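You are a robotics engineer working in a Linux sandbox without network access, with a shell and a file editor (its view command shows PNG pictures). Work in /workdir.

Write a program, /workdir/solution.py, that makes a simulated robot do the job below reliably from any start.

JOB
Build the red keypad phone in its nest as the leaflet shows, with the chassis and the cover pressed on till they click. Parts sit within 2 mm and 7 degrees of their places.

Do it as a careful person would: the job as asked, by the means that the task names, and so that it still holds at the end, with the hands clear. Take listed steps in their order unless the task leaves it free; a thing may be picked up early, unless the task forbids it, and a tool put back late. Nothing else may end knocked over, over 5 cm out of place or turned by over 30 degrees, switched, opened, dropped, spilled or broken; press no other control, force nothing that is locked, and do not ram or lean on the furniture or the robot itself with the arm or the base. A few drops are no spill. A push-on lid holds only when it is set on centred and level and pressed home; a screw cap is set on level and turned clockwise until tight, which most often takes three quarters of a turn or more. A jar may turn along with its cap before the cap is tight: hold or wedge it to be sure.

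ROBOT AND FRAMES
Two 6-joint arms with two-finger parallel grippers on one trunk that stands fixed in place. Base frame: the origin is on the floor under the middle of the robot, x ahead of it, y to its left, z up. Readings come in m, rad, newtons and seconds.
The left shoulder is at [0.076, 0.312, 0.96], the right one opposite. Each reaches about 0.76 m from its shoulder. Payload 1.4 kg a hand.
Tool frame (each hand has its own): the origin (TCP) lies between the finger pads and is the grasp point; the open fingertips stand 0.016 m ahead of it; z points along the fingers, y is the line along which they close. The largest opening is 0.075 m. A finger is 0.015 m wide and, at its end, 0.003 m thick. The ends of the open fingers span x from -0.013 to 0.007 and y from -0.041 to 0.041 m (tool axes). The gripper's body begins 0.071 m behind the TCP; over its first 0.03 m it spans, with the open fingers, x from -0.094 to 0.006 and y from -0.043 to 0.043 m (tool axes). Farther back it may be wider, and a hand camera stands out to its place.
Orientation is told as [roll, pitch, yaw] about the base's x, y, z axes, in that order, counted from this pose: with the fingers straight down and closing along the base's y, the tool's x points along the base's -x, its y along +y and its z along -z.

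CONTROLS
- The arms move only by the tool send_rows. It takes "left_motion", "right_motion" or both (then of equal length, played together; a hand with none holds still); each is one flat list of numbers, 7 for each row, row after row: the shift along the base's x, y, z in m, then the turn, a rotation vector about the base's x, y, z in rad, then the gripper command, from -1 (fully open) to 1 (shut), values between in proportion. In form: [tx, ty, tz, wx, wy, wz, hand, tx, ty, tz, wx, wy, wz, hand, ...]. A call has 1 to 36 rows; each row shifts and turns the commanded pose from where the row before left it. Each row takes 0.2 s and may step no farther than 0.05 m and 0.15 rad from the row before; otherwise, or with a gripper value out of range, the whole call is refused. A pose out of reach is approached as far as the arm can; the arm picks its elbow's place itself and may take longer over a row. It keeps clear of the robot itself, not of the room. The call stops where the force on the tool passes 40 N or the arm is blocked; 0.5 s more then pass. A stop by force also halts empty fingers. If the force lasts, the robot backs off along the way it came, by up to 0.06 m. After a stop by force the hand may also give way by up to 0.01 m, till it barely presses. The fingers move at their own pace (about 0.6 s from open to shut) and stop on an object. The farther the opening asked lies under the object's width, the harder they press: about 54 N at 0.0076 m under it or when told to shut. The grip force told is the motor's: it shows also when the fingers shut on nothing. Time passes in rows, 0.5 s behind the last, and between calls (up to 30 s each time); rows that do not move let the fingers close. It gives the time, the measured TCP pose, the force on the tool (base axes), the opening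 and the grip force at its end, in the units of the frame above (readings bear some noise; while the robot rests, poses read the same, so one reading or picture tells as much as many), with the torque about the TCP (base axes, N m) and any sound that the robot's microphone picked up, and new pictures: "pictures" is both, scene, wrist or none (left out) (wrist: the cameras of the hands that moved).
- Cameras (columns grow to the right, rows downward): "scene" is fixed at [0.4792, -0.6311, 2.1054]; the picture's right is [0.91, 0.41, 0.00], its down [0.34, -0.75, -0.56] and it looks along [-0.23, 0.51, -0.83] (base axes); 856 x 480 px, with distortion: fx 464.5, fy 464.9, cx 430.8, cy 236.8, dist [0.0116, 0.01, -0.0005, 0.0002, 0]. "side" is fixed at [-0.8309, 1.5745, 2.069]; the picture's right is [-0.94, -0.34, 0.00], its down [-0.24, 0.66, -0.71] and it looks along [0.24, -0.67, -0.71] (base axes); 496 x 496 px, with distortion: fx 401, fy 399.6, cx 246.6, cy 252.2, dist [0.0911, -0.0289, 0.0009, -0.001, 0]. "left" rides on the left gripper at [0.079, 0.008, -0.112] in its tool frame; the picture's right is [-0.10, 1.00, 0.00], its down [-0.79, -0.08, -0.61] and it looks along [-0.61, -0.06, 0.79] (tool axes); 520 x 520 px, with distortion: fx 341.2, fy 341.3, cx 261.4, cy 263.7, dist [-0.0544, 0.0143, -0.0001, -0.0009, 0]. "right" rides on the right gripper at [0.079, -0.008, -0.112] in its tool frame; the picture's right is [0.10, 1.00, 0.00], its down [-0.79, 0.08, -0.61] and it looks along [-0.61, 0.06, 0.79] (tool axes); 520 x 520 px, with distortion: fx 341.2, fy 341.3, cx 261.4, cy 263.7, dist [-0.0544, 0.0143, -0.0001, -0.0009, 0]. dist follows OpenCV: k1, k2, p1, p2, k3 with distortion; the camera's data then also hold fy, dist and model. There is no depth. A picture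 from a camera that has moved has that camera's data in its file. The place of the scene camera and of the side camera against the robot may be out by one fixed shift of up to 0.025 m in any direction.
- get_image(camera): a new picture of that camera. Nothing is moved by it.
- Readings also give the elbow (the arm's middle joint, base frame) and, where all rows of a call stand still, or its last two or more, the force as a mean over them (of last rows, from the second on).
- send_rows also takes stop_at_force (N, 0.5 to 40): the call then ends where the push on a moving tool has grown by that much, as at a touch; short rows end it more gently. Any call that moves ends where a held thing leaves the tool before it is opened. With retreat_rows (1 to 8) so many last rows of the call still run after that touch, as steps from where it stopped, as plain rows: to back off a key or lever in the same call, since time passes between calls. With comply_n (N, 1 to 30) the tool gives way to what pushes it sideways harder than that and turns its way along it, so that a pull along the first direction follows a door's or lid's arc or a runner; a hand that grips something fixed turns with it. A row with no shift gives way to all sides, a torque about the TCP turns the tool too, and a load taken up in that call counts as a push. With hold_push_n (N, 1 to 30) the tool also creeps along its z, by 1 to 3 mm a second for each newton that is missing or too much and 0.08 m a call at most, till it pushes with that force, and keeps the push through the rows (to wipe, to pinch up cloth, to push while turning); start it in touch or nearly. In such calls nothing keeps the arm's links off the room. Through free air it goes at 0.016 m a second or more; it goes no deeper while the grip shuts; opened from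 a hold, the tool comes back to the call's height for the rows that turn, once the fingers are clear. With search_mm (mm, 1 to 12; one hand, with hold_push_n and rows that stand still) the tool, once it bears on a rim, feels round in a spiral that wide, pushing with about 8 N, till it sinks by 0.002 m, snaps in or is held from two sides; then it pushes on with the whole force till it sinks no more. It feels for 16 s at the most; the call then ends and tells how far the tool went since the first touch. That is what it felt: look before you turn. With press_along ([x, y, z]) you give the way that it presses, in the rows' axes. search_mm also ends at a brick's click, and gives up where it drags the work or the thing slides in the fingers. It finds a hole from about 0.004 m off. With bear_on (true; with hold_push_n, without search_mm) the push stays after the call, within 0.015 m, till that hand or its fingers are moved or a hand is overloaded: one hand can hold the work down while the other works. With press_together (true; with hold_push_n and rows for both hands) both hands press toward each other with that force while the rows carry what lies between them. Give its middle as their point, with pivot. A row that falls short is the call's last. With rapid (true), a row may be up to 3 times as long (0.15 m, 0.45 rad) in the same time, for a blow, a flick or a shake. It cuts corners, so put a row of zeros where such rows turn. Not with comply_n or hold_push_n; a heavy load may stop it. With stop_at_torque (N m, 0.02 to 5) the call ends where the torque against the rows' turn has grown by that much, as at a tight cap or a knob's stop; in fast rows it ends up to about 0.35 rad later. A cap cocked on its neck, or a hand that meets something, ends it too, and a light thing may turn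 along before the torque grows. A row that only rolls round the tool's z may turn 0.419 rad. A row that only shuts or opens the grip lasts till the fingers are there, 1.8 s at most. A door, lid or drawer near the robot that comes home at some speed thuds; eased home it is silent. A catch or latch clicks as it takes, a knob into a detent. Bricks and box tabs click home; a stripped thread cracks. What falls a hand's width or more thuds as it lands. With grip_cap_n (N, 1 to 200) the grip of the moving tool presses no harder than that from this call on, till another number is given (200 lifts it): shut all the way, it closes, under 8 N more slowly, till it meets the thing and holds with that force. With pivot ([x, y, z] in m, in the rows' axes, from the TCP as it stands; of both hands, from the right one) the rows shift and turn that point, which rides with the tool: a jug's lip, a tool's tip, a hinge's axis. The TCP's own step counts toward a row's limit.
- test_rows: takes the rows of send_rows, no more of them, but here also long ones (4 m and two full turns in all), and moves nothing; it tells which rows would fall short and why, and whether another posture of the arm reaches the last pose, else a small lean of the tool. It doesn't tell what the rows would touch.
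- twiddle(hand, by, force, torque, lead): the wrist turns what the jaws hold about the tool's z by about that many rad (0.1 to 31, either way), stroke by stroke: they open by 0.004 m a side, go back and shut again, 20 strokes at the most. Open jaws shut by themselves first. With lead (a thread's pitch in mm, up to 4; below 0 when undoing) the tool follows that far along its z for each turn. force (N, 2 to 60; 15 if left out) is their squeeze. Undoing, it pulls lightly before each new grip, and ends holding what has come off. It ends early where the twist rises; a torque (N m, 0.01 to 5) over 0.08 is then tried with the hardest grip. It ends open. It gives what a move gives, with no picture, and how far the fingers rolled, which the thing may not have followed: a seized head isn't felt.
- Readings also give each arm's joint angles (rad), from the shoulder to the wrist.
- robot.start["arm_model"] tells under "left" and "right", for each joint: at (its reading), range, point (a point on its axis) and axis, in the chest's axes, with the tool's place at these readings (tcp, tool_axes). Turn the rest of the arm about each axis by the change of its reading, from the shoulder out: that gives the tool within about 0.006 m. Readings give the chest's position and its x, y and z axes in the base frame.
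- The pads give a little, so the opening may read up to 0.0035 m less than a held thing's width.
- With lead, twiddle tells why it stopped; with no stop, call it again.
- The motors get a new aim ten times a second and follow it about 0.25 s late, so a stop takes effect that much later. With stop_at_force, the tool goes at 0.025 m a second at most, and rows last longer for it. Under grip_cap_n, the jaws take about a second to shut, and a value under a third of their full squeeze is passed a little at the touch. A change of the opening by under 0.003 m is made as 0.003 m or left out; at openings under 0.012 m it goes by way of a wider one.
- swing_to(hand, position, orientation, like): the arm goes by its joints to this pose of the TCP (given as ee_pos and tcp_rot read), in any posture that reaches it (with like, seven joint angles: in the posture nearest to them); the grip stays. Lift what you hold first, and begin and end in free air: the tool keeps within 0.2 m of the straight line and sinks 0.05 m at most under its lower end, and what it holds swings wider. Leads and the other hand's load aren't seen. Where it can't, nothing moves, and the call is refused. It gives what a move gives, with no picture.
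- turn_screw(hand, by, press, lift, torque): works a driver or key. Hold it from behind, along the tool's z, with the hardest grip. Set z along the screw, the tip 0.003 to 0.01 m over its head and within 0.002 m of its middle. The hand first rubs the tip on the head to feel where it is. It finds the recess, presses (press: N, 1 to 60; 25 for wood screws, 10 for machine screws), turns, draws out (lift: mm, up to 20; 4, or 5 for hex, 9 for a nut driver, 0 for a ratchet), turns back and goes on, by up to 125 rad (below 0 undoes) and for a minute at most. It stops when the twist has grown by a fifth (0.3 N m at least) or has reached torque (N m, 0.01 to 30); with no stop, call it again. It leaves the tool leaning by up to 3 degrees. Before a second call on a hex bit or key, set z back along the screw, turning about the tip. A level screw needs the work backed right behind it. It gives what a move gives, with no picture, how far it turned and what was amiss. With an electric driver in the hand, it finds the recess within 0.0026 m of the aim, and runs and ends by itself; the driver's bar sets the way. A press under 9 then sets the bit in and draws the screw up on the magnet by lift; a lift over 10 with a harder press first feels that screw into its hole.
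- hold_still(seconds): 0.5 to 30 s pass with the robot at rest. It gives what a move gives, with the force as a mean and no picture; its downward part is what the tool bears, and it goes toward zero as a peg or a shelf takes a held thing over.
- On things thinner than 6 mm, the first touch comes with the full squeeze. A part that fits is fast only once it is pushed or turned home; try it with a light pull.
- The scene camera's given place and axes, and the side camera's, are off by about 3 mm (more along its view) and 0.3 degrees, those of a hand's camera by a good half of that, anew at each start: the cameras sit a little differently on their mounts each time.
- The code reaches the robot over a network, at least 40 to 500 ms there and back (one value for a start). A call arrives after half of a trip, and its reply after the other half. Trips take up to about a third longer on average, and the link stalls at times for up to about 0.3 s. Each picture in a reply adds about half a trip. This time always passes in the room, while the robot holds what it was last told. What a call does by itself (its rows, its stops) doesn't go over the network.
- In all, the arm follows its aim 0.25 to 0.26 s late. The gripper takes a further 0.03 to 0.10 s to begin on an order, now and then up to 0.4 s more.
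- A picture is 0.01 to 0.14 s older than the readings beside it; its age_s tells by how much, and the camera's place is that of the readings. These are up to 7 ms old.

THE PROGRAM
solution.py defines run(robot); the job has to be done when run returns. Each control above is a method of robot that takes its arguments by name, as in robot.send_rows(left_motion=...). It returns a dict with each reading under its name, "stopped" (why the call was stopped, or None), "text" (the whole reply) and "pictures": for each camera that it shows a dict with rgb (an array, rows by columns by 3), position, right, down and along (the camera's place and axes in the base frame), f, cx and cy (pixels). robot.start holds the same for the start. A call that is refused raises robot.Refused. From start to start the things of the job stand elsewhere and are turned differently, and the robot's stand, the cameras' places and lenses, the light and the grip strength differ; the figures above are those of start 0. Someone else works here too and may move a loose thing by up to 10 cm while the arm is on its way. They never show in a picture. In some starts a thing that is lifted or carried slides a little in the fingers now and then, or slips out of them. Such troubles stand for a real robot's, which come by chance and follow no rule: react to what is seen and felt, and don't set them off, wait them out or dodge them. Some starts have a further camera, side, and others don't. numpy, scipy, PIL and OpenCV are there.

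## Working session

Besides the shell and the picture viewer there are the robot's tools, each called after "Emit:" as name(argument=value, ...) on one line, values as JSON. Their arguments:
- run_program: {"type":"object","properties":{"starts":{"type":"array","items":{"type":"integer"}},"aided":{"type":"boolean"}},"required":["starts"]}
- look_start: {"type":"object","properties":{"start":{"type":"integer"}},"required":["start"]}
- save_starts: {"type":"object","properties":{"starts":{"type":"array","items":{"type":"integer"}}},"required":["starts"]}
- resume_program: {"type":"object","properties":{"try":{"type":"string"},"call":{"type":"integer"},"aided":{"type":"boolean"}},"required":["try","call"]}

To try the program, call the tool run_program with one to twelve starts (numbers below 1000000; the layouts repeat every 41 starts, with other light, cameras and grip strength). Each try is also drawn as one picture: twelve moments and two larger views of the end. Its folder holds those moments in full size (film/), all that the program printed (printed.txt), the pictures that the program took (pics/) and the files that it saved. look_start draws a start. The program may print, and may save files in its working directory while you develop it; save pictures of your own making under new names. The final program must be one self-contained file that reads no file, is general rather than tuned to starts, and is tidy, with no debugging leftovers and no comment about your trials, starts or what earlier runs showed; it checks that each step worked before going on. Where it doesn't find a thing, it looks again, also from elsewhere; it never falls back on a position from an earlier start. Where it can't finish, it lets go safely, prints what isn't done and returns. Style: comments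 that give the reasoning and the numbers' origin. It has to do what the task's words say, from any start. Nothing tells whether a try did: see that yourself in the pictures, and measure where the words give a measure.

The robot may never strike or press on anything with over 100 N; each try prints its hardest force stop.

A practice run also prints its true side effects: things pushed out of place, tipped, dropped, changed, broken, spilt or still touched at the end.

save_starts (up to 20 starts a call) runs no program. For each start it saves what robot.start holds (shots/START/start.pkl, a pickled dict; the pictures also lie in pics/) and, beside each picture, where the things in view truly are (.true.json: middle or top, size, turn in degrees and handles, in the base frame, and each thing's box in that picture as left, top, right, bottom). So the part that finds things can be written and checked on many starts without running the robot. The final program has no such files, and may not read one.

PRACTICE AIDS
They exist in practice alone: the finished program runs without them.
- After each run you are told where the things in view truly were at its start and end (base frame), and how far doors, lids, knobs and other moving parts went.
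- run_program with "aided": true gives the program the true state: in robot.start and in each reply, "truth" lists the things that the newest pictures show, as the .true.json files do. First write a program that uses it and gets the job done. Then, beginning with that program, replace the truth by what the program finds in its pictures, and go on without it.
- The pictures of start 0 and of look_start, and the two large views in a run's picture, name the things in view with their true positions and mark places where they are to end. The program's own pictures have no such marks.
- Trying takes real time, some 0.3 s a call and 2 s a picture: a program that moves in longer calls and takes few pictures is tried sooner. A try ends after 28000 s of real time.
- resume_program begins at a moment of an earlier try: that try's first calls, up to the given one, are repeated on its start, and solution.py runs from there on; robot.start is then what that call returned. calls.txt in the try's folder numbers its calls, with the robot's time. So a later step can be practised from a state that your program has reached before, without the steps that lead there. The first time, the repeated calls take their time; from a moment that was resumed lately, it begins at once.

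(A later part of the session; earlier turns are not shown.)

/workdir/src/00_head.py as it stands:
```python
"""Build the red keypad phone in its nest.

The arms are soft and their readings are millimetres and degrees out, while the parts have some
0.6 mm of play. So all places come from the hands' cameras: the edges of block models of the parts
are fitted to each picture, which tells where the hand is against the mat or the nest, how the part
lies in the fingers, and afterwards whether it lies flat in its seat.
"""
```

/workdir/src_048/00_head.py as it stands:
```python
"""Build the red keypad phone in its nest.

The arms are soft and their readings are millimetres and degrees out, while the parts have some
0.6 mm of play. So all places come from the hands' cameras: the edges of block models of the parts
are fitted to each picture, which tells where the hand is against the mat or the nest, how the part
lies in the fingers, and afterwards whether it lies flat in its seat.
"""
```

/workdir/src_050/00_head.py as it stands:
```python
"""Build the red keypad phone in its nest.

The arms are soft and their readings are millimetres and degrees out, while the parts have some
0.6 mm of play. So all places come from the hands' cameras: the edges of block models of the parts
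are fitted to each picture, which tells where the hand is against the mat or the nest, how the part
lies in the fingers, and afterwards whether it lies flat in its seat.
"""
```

```bash
cd /workdir && ls && wc -l src/*.py && cat build.sh final.sh
```

```text
build.sh
dev
final.sh
pics
runs
shots
solution.py
src
src_048
src_050
start0
tools
view
     7 src/00_head.py
    64 src/10_geom.py
    87 src/20_shapes.py
    51 src/25_models.py
   327 src/30_vision.py
   151 src/35_find.py
   325 src/40_arm.py
   266 src/50_world.py
   221 src/60_plan.py
   484 src/70_job.py
    16 src/90_run.py
  1999 total
#!/bin/bash
# usage: build.sh "<python dict args>" [runner]
cd /workdir
{ cat src/[1-8]*.py; echo; echo "CONFIG = dict($1)"; cat dev/hooks.py; cat dev/${2:-run1}.py; } > solution.py
python -c "import ast;ast.parse(open('solution.py').read())"
#!/bin/bash
# builds the final solution.py: sources without the logging lines
cd /workdir
cat src/00_head.py src/[1-9]*.py | grep -v -E '^\s*(note|record)\(' > solution.py
python -c "import ast;ast.parse(open('solution.py').read())" && ! grep -n -E '\b(truth|CONFIG|record)\b|[^._]note\(' solution.py | grep -v 'def note'
```

```bash
cd /workdir && cat src/70_job.py
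```

```text
# ----------------------------------------------------------------- the job

SEATED = (0.3, 0.3, 0, 0, 0, 0.4)       # a part has some play in its seat, and so has the phone in the nest
JUST_LEFT = (1, 1, 1.5, 2, 2, 2)        # in its seat or aslant on a wall
HELD = (0.25, 0.2, 1, 2, 3, 2)          # along and across the jaws: a part slides down in them, or pivots between them
SIDES = ((1, 0), (-1, 0), (0, 1), (0, -1))
PECKS = 6
CLICK_TRAVEL = 0.7                      # mm that the chassis and the cover sink as they click
CLICK_PUSH = 34                         # N: push fits take up to 30 N, and the robot stops itself at 40


def in_jaws(grip, sizes):
    """The sizes of three shifts and three turns, changed between the jaws' axes and those of the held part."""
    return np.array(sizes)[[1, 0, 2, 4, 3, 5]] if grip.yaw % 180 else np.array(sizes)


class Job:
    """Picking, placing and pressing, each checked by the hand's camera."""

    def __init__(self, robot):
        self.world, self.doubtful = World(robot), set()
        self.arm, self.grip = self.world.arms['right'], None

    def seat_of(self, step):
        return self.world[step.host].frame @ flat_pose(*np.array(step.seat) * MM)

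    def miss_of(self, step):
        """The part's place against its seat: shifts in mm and turns in degrees."""
        return step_between(self.seat_of(step), self.world[step.part].frame) / UNITS

    def pick(self, step, grip, exact):
        """Take the part; if exact, only at the grip's height."""
        world, arm, part = self.world, grip.arm, self.world[step.part]
        root = part.chain()[-1]

        def look():
            edges = world.look(arm, root, part)
            share, alike = edges.agreement(part)[0], resemblance(edges.view, world.known, part)
            note('pick ', arm.miss(part.frame @ grip.hold), edges.agreement(part), alike)
            # Fingers close beside a small part hide most of its edges, but not its colour.
            if alike < (0.25 if share > 0.3 else 0.6):
                raise Lost(part)

        world.make_way(arm)
        world.attend(arm, root)
        opening = min(grip.width + 0.012, FULL_OPENING)
        arm.travel(raised(part.frame @ grip.hold, 0.025), opening)
        look()
        if not arm.clears_body(part.frame @ grip.hold):
            raise Trouble(f'the {part.name} lies too near the robot')
        arm.adjust(raised(part.frame @ grip.hold, part.shape.high[0, 2] + 0.002))
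        look()
        thin, narrow = step.tip < 0, min(grip.width + 7 * MM, FULL_OPENING - 3.3 * MM)
        for attempt in range(6):
            if exact:
                arm.reach(part.frame @ grip.hold, (2, 1.2, 2))
                for least in (5, 2, 2):
                    arm.settle(part.frame @ grip.hold, narrow, (1.2, 1.0, 0.7), least)
                    look()
                    if (np.abs(arm.miss(part.frame @ grip.hold)) < (2.2, 2, 1.3)).all():
                        break
                if (np.abs(arm.miss(part.frame @ grip.hold)) > 4).any():
                    break
            else:
                # Where the ground is near, the fingertips simply go down till they meet it.
                for _ in range(3):
                    arm.reach(raised(part.frame @ grip.hold, -(2.5 + attempt) * MM), (1.2, 1.4, 0.5), 6)
                    arm.relax()
                    look()
                    if np.abs(arm.miss(part.frame @ grip.hold)[:2]).max() < 2.2:
                        break
            # Fingers that shut all the way can flip a thin part, so they stop 3 mm short of its width.
            height, lying, unsure = arm.hand.place[2, 3], part.place, part.doubt / UNITS
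            arm.fingers(grip.width - 3 * MM if thin else 0, 6, grip_cap_n=step.squeeze)
            # The jaws centre the part and lift it a little, the more if the hand has risen as they shut.
            # A thin part often jumps up with one edge as they touch.
            rise, held = max(0, arm.hand.place[2, 3] - height) / MM, inverse(arm.hand.place) @ part.frame
            held[1, 3] = 0
            doubt = in_jaws(grip, (0.5, 1.5, 0.7 + rise / 2, 8, 1, 1) if thin else (0.4, 1, 0.7 + rise / 2, 1, 1, 2))
            # Where its height was not known, neither was its place along the line of sight.
            if unsure[2] > 0.5 and not thin:
                doubt = np.maximum(doubt, unsure)
            part.lay(raised(arm.hand.place @ held, (0.3 + rise / 2) * MM), doubt, part.host)
            edges = world.look(arm, root, part)
            held = inverse(arm.hand.place) @ part.frame
            off = step_between(inverse(grip.hold), held) / UNITS
            slant = abs(in_jaws(grip, step_between(lying, part.place))[3]) * grip.width / MM if thin else 0
            note('held ', off, 'slant', slant, edges.agreement(part), 'opening', (arm.opening - grip.width) / MM, arm.reply[arm.side + '_grip_force'], truth(part))
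            # Too high, the fingers hold too little of it; too low, they stand on the walls of its seat.
            level = min(-1.0, step.tip + 0.6) < off[2] - slant / 2 < (1.6 - min(0, step.tip + 1.6)) + 0.1 * attempt
            if -(2 if thin else 3.8) * MM < arm.opening - grip.width < 0.8 * MM and slant < 2.2 + 0.5 * attempt and (level or not exact):
                held[1, 3] = 0
                part.put(held, in_jaws(grip, HELD), arm.hand)
                arm.load, arm.load_width = part, arm.opening
                return
            arm.fingers(narrow if exact else opening, 3)
            part.put(lying, np.maximum(unsure, (1, 1, 0.1, 0.1, 0.1, 3)), part.host)
            look()
        raise Trouble(f'the fingers get no hold on the {part.name}')

    def swing(self, part):
        """Push a part round with the shut fingertips, if it lies too near or too far for the fingers to close across it."""
        world, root = self.world, part.chain()[-1]
        for arm in world.arms.values():
            world.make_way(arm)
        self.arm, way, after = plan_swing(world, part)
        arm, planned = self.arm, inverse(part.frame)
        note('swing', arm.side, way[0][:3, 3] / MM, way[-1][:3, 3] / MM, turn_of(way[0][:3, :3] @ DOWN) / DEG, after[:2, 3] / MM, yaw_of(after) / DEG, truth(part))
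        world.attend(arm, root)
        arm.travel(raised(way[-1], 0.03), 0)
        # So near the trunk the robot's base may hide the part, whose place is known from the last search.
        with suppress(Lost):
            world.look(arm, root, part)
        shift = part.frame @ planned
        arm.reach(raised(shift @ way[0], 0.012), (2, 2, 2), 4)
        for frame in way[:2]:
            arm.reach(shift @ frame, (2.5, 2.5, 1.5), 3)
        for frame in way[2:]:
            # Bearing down would pin the part to the ground, so the hand gives way upward.
            arm.adjust(raised(shift @ frame, max(0, (arm.read - arm.aim)[2, 3] - 3 * MM)), pictures='none')
            note('  at ', arm.miss(shift @ frame), (arm.aim - arm.read)[:3, 3] / MM)
        arm.adjust(raised(shift @ way[-3], 0.03), pictures='none')
        part.lay(shift @ after, FALLEN, part.host)
        world.refind(arm, part)
        note('swung', part.frame[:3, 3] / MM, yaw_of(part.frame) / DEG, truth(part))

    def let_go(self, arm, place, doubt, host):
        """Open the fingers a little and rise clear of the part."""
        part, arm.load = arm.load, None
        part.lay(place, doubt, host)
        arm.fingers(arm.load_width + 0.0055, 3, pictures='none')
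        arm.rise(0.018, pictures='none')

    def set_down(self, arm, stage):
        """Leave the held part on the bench by the nest, for another grip."""
        world, part, nest = self.world, arm.load, self.world['nest']
        world.attend(arm, nest)
        arm.travel(raised(stage, 0.018) @ inverse(part.place))
        # The hand may hide the nest here; it can do without, as the bench is found by touch.
        with suppress(Lost):
            world.look(arm, nest, part)
        for depth in np.arange(3, 16, 3) * MM:
            arm.adjust(raised(stage, -depth) @ inverse(part.place), pictures='none')
            note('stage', step_between(stage, part.frame) / UNITS, truth(part))
            if part.frame[2, 3] > BENCH_Z - depth + 2.5 * MM:
                break
        arm.relax()
        self.let_go(arm, flat_pose(*part.frame[:2, 3], BENCH_Z, yaw_of(part.frame)), (2, 2, 0.3, 0.3, 0.3, 5), nest)
        arm.fingers(min(arm.opening + 0.02, FULL_OPENING), 2)
        if is_large(part):
            world.set_apart(part, part.frame)
        else:
            edges = world.look(arm, nest, part)
            note('staged', step_between(part.expected, part.place) / UNITS, edges.agreement(part), truth(part))
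            part.put(part.place, (1.5, 1.5, 0.1, 0.1, 0.1, 3), nest)

    def insert(self, step, arm):
        """Lower the held part into its seat and let go; True if it was seen to sink in.

        The soft arm comes down up to 1 mm off its aim, and a pocket has 0.6 mm of play.
        So a part that stays on the wall is lifted, looked at and lowered anew.
        """
        world, part, nest = self.world, arm.load, self.world['nest']

        def goal(height):
            return raised(self.seat_of(step), height * MM) @ inverse(part.place)

        def look(word):
            edges = world.look(arm, nest, part)
            note(word, self.miss_of(step), 'slid', step_between(part.expected, part.place) / UNITS, edges.agreement(part), truth(part))
            return self.miss_of(step)

        world.attend(arm, nest)
        arm.travel(goal(18))
        look('over ')
        arm.reach(goal(11), (1.5, 1.5, 3), 3)
        # Beside a small part the fingertips come to stand on the pocket's wall; pictures tell heights to 0.9 mm.
        standing = 0 if is_large(part) else step.wall - arm.fingertips(inverse(part.place))[:, 2].min() / MM
        deep = np.clip(standing + 0.9, 1.2, step.wall - 0.6)
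        for peck in range(PECKS):
            for _ in range(3):
                arm.reach(goal(step.wall + 2.5 - min(step.tip, 0)), (0.7, 0.7, 1.2), 20)
                if np.abs(look('hover')[:2]).max() < 1.4:
                    break
            arm.lower(goal(0), deep)
            # The chassis clears the corners of the board by 0.3 mm only.
            if step.part == 'chassis':
                arm.stir(goal(0))
            miss = look('down ')
            aside = np.abs(miss[:2]).max() + abs(miss[5]) * DEG * part.shape.size.max() / 4 / MM
            # Nothing stops the cover from sinking a little off its place, where it wouldn't click.
            sank = miss[2] < deep and aside < (1.1 + 0.15 * peck if step.part == 'battery cover' else 1.8)
            # If it twice rests high yet true to its seat, it is the fingers that keep it up.
            if sank or (peck and aside < 0.3 + 0.15 * peck and miss[2] < step.wall + 2):
                break
        arm.relax()
        self.let_go(arm, raised(part.frame, -miss[2] * MM), JUST_LEFT, world[step.host])
        return sank

    def drop_in(self, step, arm):
        """Hold the card just over its holder and let it fall the last 4 mm: the fingers don't fit in."""
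        world, part, nest = self.world, arm.load, self.world['nest']

        def goal(clearance):
            hand = self.seat_of(step) @ inverse(part.place)
            return raised(hand, self.seat_of(step)[2, 3] + (step.wall + clearance) * MM - arm.fingertips(hand)[:, 2].min())

        world.attend(arm, nest)
        arm.travel(goal(14))
        world.look(arm, nest, part)
        arm.reach(goal(3), (1, 1, 1), 2)
        # The holder leaves 0.5 mm of play, and the hand comes to rest that near in one step of ten.
        for within in np.linspace(0.3, 0.8, 14):
            world.look(arm, nest, part)
            miss = self.miss_of(step)
            note('hover', miss, arm.miss(goal(1.6)), 'slid', step_between(part.expected, part.place) / UNITS, truth(part))
            if np.abs(miss[:2]).max() < within + 0.05 and abs(miss[5]) < 3 * within and arm.miss(goal(1.6))[2] < 2:
                break
            arm.reach(goal(1.6), (within, within, 1.5), 80)
        self.let_go(arm, raised(part.frame, -miss[2] * MM), JUST_LEFT, world[step.host])

    def side_views(self, step, part):
        """Two views of a seat, a third of a turn apart: one alone can't tell a raised part from a shifted one."""
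        world, views = self.world, []
        # The fingertips pass 10 mm over the part, even if it lies on a wall.
        spot = raised(self.seat_of(step), max(0.02, SHAPES[step.part].size[2] + (step.wall + 10) * MM))
        # A change of hands takes time, so it has to save more than 10 degrees of lean.
        arm = self.arm = min(world.arms.values(), key=lambda arm: outlooks(arm, spot)[0] + 15 * (arm is not self.arm))
        world.make_way(arm)
        world.attend(arm, world['nest'])
        frames = outlooks(arm, spot)[1]
        for frame in sorted(frames, key=lambda frame: abs(wrapped(yaw_of(frame) - yaw_of(arm.read)))):
            arm.travel(frame, FULL_OPENING)
            views.append(world.look(arm, world['nest'], part).view.pin(world[step.host]))
        return views

    def is_seated(self, step, views, sank):
        """Tell whether the part lies flat in its seat, or aslant on one of the walls."""
        world, part, seat = self.world, self.world[step.part], flat_pose(*np.array(step.seat) * MM)
        size, wall = part.shape.size[:2], step.wall * MM
        ways = [seat] + [nudged(seat, np.r_[1.3 * MM * np.array(side), wall / 2, np.arcsin(wall / size[::-1] * [side[1], -side[0]]), 0])
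                         for side in SIDES]
        # The errors of models and fits grow with a part's size; a small part's rim is true to 0.3 mm.
        trials, slack = [], np.interp(size.max(), [0.02, 0.12], [0.3, 0.8])
        for number, way in enumerate(ways):
            part.put(way, (1, 1, 0.1 + 0.4 * slack, *(slack * MM / size[::-1] / DEG), 3), world[step.host])
            slide_to_fit(views, world.known, part)
            found = fit_views(views, world.known, [part], (3.01, 2.5, 2), [part], 0.6)
            # A part that was seen to sink in most likely lies flat, so a slant has to fit a little better.
            favour = (0.05 if sank else 0.02) * (number == 0)
            trials.append((np.mean([edges.agreement(part, 0.6)[0] for edges in found] or 0) + favour, part.place))
        share, place = max(trials, key=lambda trial: trial[0])
        part.put(place, (1.5, 1.5, 0.7, 3, 3, 4), part.host)
        miss, alike = self.miss_of(step), max(resemblance(view, world.known, part) for view in views)
        # How high its highest corner is, less the 0.3 degrees that a fit's tilt may be out.
        lift = miss[2] + np.maximum(np.abs(miss[[4, 3]]) - 0.3, 0) * DEG @ size / 2 / MM
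        note('rest ', miss, 'lift', lift, np.array([trial[0] for trial in trials]) * 10, alike, truth(part))
        if share < 0.3 or alike < 0.25:
            raise Lost(part)
        if lift > 0.55 * step.wall or np.abs(miss[:2]).max() > 1.6 or abs(miss[5]) > 6:
            return False
        part.put(seat @ flat_pose(*miss[:2] * MM, 0, miss[5] * DEG), SEATED, part.host)
        return True

    def touch(self, arm, axes, point):
        """Shut the fingers and set their tips lightly on a point."""
        nest = self.world['nest']
        spot = inverse(nest.frame) @ pose(axes, point - fingertip(axes))
        arm.travel(raised(nest.frame @ spot, 0.014), pictures='none')
        arm.fingers(0, 6, grip_cap_n=20)
        with suppress(Lost):
            self.world.look(arm, nest)
        arm.reach(raised(nest.frame @ spot, 0.003), (1.2, 1.2, 1.5))
        arm.adjust(raised(nest.frame @ spot, -0.002), pictures='none')
        note('touch', arm.miss(nest.frame @ spot))

    def nudge(self, step, side):
        """Push a part that lies aslant on a wall off it; side (x, y) tells which. False if out of reach.

        A fingertip on its top would slide sooner than the part, and an upright finger would stop
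        at the wall. Leaning, the fingers' flat ends make a ramp that reaches over the wall.
        """
        world, part, nest = self.world, self.world[step.part], self.world['nest']
        half, heading = np.abs(side) @ part.shape.size[:2] / 2, np.arctan2(-side[1], -side[0])
        # The ramp's foot goes 2 mm lower than the raised edge, so the ramp meets it 5.5 mm ahead.
        level = part.shape.high[0, 2] + (step.wall - 2) * MM
        start = half + (max(0, self.miss_of(step)[:2] @ side) + 8) * MM

        def ramp(axes, distance, height=0.0):
            return self.seat_of(step) @ pose(axes, [*np.multiply(side, distance), level + height] - fingertip(axes))

        # Toward the robot that lean is often out of reach; there the slanting backs of the shut fingers serve.
        wide, ways = np.clip(np.abs(side[::-1]) @ part.shape.size[:2] - 0.005, 0, 0.03), []
        for other, (yaw, lean) in product(world.arms.values(), ((0, 20), (180, -20), (25, -25), (-25, -25), (40, -25), (-40, -25))):
            axes = tool_axes(heading + yaw * DEG, lean * DEG)
            room = min(0.15, *(other.room(ramp(axes, *at), 0.4) for at in ((start, 0.045), (0, 0))))
            if room > 0.03:
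                ways.append((room + 0.05 * (other is self.arm) - abs(np.sin(yaw * DEG)) / 2, other, axes, wide * (lean != -25)))
        if not ways:
            return False
        _, arm, axes, opening = max(ways, key=lambda way: way[0])
        self.arm = arm
        world.make_way(arm)
        world.attend(arm, nest)
        arm.travel(ramp(axes, start, 0.016), opening)
        world.look(arm, nest)
        arm.reach(ramp(axes, start, 0.004), (1.5, 1.5, 1.5))
        arm.fingers(None, 1)
        world.look(arm, nest)
        arm.reach(ramp(axes, start), (1.2, 0.9, 0.7), 20)
        note('ramp', np.array(side), arm.side, arm.miss(ramp(axes, start)), truth(part))
        for _ in range(12):
            arm.creep(ramp(axes, half - 0.002))
            note('  at ', step_between(ramp(axes, half), arm.hand.place)[3:] / DEG, arm.miss(ramp(axes, half)), np.array(arm.reply[arm.side + '_force']))
            if abs(arm.miss(ramp(axes, half - 0.002))[0]) < 3:
                break
        arm.relax()
        arm.adjust(ramp(axes, start, 0.005), pictures='none')
        arm.rise(0.018, pictures='none')
        return True

    def press(self, step):
        """Press a part with the shut fingertips, harder and harder; True if it clicks and stays down."""
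        world, part = self.world, self.world[step.part]
        self.choose_grip(step, self.seat_of(step))
        arm = self.arm
        world.attend(arm, world['nest'])
        arm.sounds.clear()
        # First over the card holder, which is nearest to the middle, then toward each end.
        for along in (-2.7, -30, 30):
            self.touch(arm, (part.frame @ self.grip.hold)[:3, :3], apply(part.frame, [along * MM, 0, part.shape.size[2]]))
            start, push = arm.aim, 0
            while not arm.sounds and push < CLICK_PUSH and start[2, 3] - arm.aim[2, 3] < 0.14:
                # The arm gives about 2 mm for each newton, so these steps come up to the push from below.
                deeper = raised(arm.aim, -np.clip((CLICK_PUSH + 1 - push) * 1.5 * MM, 0.004, 0.016))
                reply = arm.send(line(arm.aim, deeper, 0.008) + [deeper] * 2, pictures='none')
                push = np.inf if reply['stopped'] else reply[arm.side + '_force'][2]
                note('push ', push, (start - arm.aim)[2, 3] / MM)
            arm.send(line(arm.aim, raised(start, 0.025), 0.02), pictures='none')
            arm.strain = np.zeros(6)
            if arm.sounds:
                break
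        arm.fingers(FULL_OPENING, 3, pictures='none')
        note('pressed', arm.sounds, truth(part))
        # Over a part that stands proud it may click, but pops off again once the push is gone.
        if not arm.sounds or 'pop' in arm.sounds:
            return False
        part.put(flat_pose(0, 0, (step.seat[2] - CLICK_TRAVEL) * MM), SEATED, part.host)
        return True

    def see_home(self, step, sank):
        """Check a part that has been let go at its seat, and nudge it in if need be; True if it lies there."""
        part, tried = self.world[step.part], []
        # A thin part is hard to take out again, so it is nudged for longer; what sits over the phone is set on anew.
        for nudges_left in reversed(range(1 if step.part in CLICKING else 3 if step.tip > 0 else 7)):
            if self.is_seated(step, self.side_views(step, part), sank):
                return True
            # It is on the wall that it is shifted toward and that it rises toward.
            miss = self.miss_of(step)
            toward = miss[:2] + np.array([-miss[4], miss[3]]) * DEG * part.shape.size[:2] / (step.wall * MM)
            for side in sorted(SIDES, key=lambda side: 0.5 * tried.count(side) - toward @ side) * bool(nudges_left):
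                tried.append(side)
                if self.nudge(step, side):
                    break
        # If it hasn't stirred for pushes from all sides, more likely the pictures err than that it is caught.
        if step.tip < 0 and np.abs(miss[:2]).max() < 2.5:
            self.doubtful.add(step.part)
            part.put(flat_pose(*np.array(step.seat) * MM), SEATED, part.host)
            return True
        return False

    def choose_grip(self, step, place):
        """Settle on the best grip for the part at this place on the phone."""
        self.grip = next((grip for grip in fitting_grips(self.world, step, place) if allowed(self.world, grip, place)), self.grip)
        self.arm = self.grip.arm
        self.world.make_way(self.arm)

    def is_home(self, step):
        """Whether a part that lies about at its seat is in it, or can be nudged in."""
        miss = self.miss_of(step)
        return np.abs(miss[:2]).max() < 4 and abs(miss[5]) < 15 and self.see_home(step, sank=False)

    def fit_part(self, step, failed):
        """One try at bringing a part from where it lies into its seat; True if it lies there afterwards."""
        part, (grip, stage) = self.world[step.part], plan(self.world, step, self.seat_of(step), failed)
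        if grip is None:
            self.swing(part)
            return False
        self.arm, self.grip = grip.arm, grip
        note('grip', *name_of(grip), 'direct' if stage is None else 'staged')
        failed.append(name_of(grip))
        # Fingers that go down too far beside a part on a riser or on the phone would take that along.
        self.pick(step, grip, exact=stage is None or crowding(self.world, part, grip, part.frame) < -1.5)
        failed.clear()
        if stage is not None:
            self.set_down(grip.arm, stage)
            return False
        return self.see_home(step, sank=(self.drop_in if step.part == 'test card' else self.insert)(step, grip.arm))

    def unload(self, arm):
        if arm.load:
            places = sorted(stages(self.world, arm.load), key=lambda stage: awkwardness(self.grip, stage))
            self.set_down(arm, next((stage for stage in places if allowed(self.world, self.grip, stage)), places[0]))

    def take_off(self, step):
        """Bring a part from the phone to the bench, unless it has fallen there already."""
        if np.abs(self.miss_of(step)[:2]).max() < 45:
            self.choose_grip(step, self.world[step.part].frame)
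            self.pick(step, self.grip, exact=True)
            self.unload(self.arm)
        return True

    def recover(self, step, trouble):
        """Get the hand clear and empty, and find again what was lost."""
        world, arm = self.world, self.arm
        note('TROUBLE', trouble, truth(world[step.part]))
        self.unload(arm)
        arm.rise(0.02, pictures='none')
        if isinstance(trouble, Lost) and trouble.thing.name in KITS:
            world.find(trouble.thing, [], [arm])
        if isinstance(trouble, Lost) and trouble.thing is world[step.part]:
            world.refind(arm, trouble.thing)

    def persist(self, step, action):
        """Repeat an action till it succeeds, whatever happens to the part; it is told if the part's place is news."""
        trouble = None
        for attempt in range(10):
            try:
                if trouble:
                    self.recover(step, trouble)
                news, trouble = attempt == 0 or isinstance(trouble, Lost), None
                if action(news):
                    return
            except Trouble as new_trouble:
                if trouble and not isinstance(new_trouble, Lost):
                    raise
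                trouble = new_trouble
        raise trouble or Trouble(f'the {step.part} does not go into its seat')

    def seat(self, step):
        """Get a part into its seat from wherever it lies. One that has slipped over it may well have fallen in."""
        failed = []
        self.persist(step, lambda news: news and self.is_home(step) or self.fit_part(step, failed))

    def check_under(self, step):
        """Look once more at the parts that this one will cover, and see to any that doesn't lie flat."""
        suspects = [under for under in COVERED[step.part] if under.part not in self.doubtful]
        with suppress(Lost):
            views = self.side_views(step, None)
            for under in list(suspects):
                with suppress(Lost):
                    if self.is_seated(under, views, sank=True):
                        suspects.remove(under)
        for under in suspects:
            note('suspect', under.part)
            self.world[under.part].put(flat_pose(*np.array(under.seat) * MM), JUST_LEFT, self.world[under.host])
            self.seat(under)

    def assemble(self, step):
        """Do one step of the leaflet. What won't stay pressed on comes off again, and the parts under it are seen to."""
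        part = self.world[step.part]
        for tries_left in reversed(range(4)):
            if step.part in COVERED:
                self.check_under(step)
            self.seat(step)
            if step.part not in CLICKING or self.press(step):
                return
            if tries_left:
                part.put(part.place, JUST_LEFT, part.host)
                self.persist(step, lambda news: self.take_off(step))
                self.doubtful -= {under.part for under in COVERED[step.part]}
        raise Trouble(f'the {step.part} does not click home')

    def withdraw(self):
        """Leave nothing in the fingers, and take both hands away from the work."""
        world = self.world
        for arm in world.arms.values():
            with suppress(Trouble):
                self.unload(arm)
        for arm in world.arms.values():
            with suppress(Trouble):
                world.make_way(arm)
```

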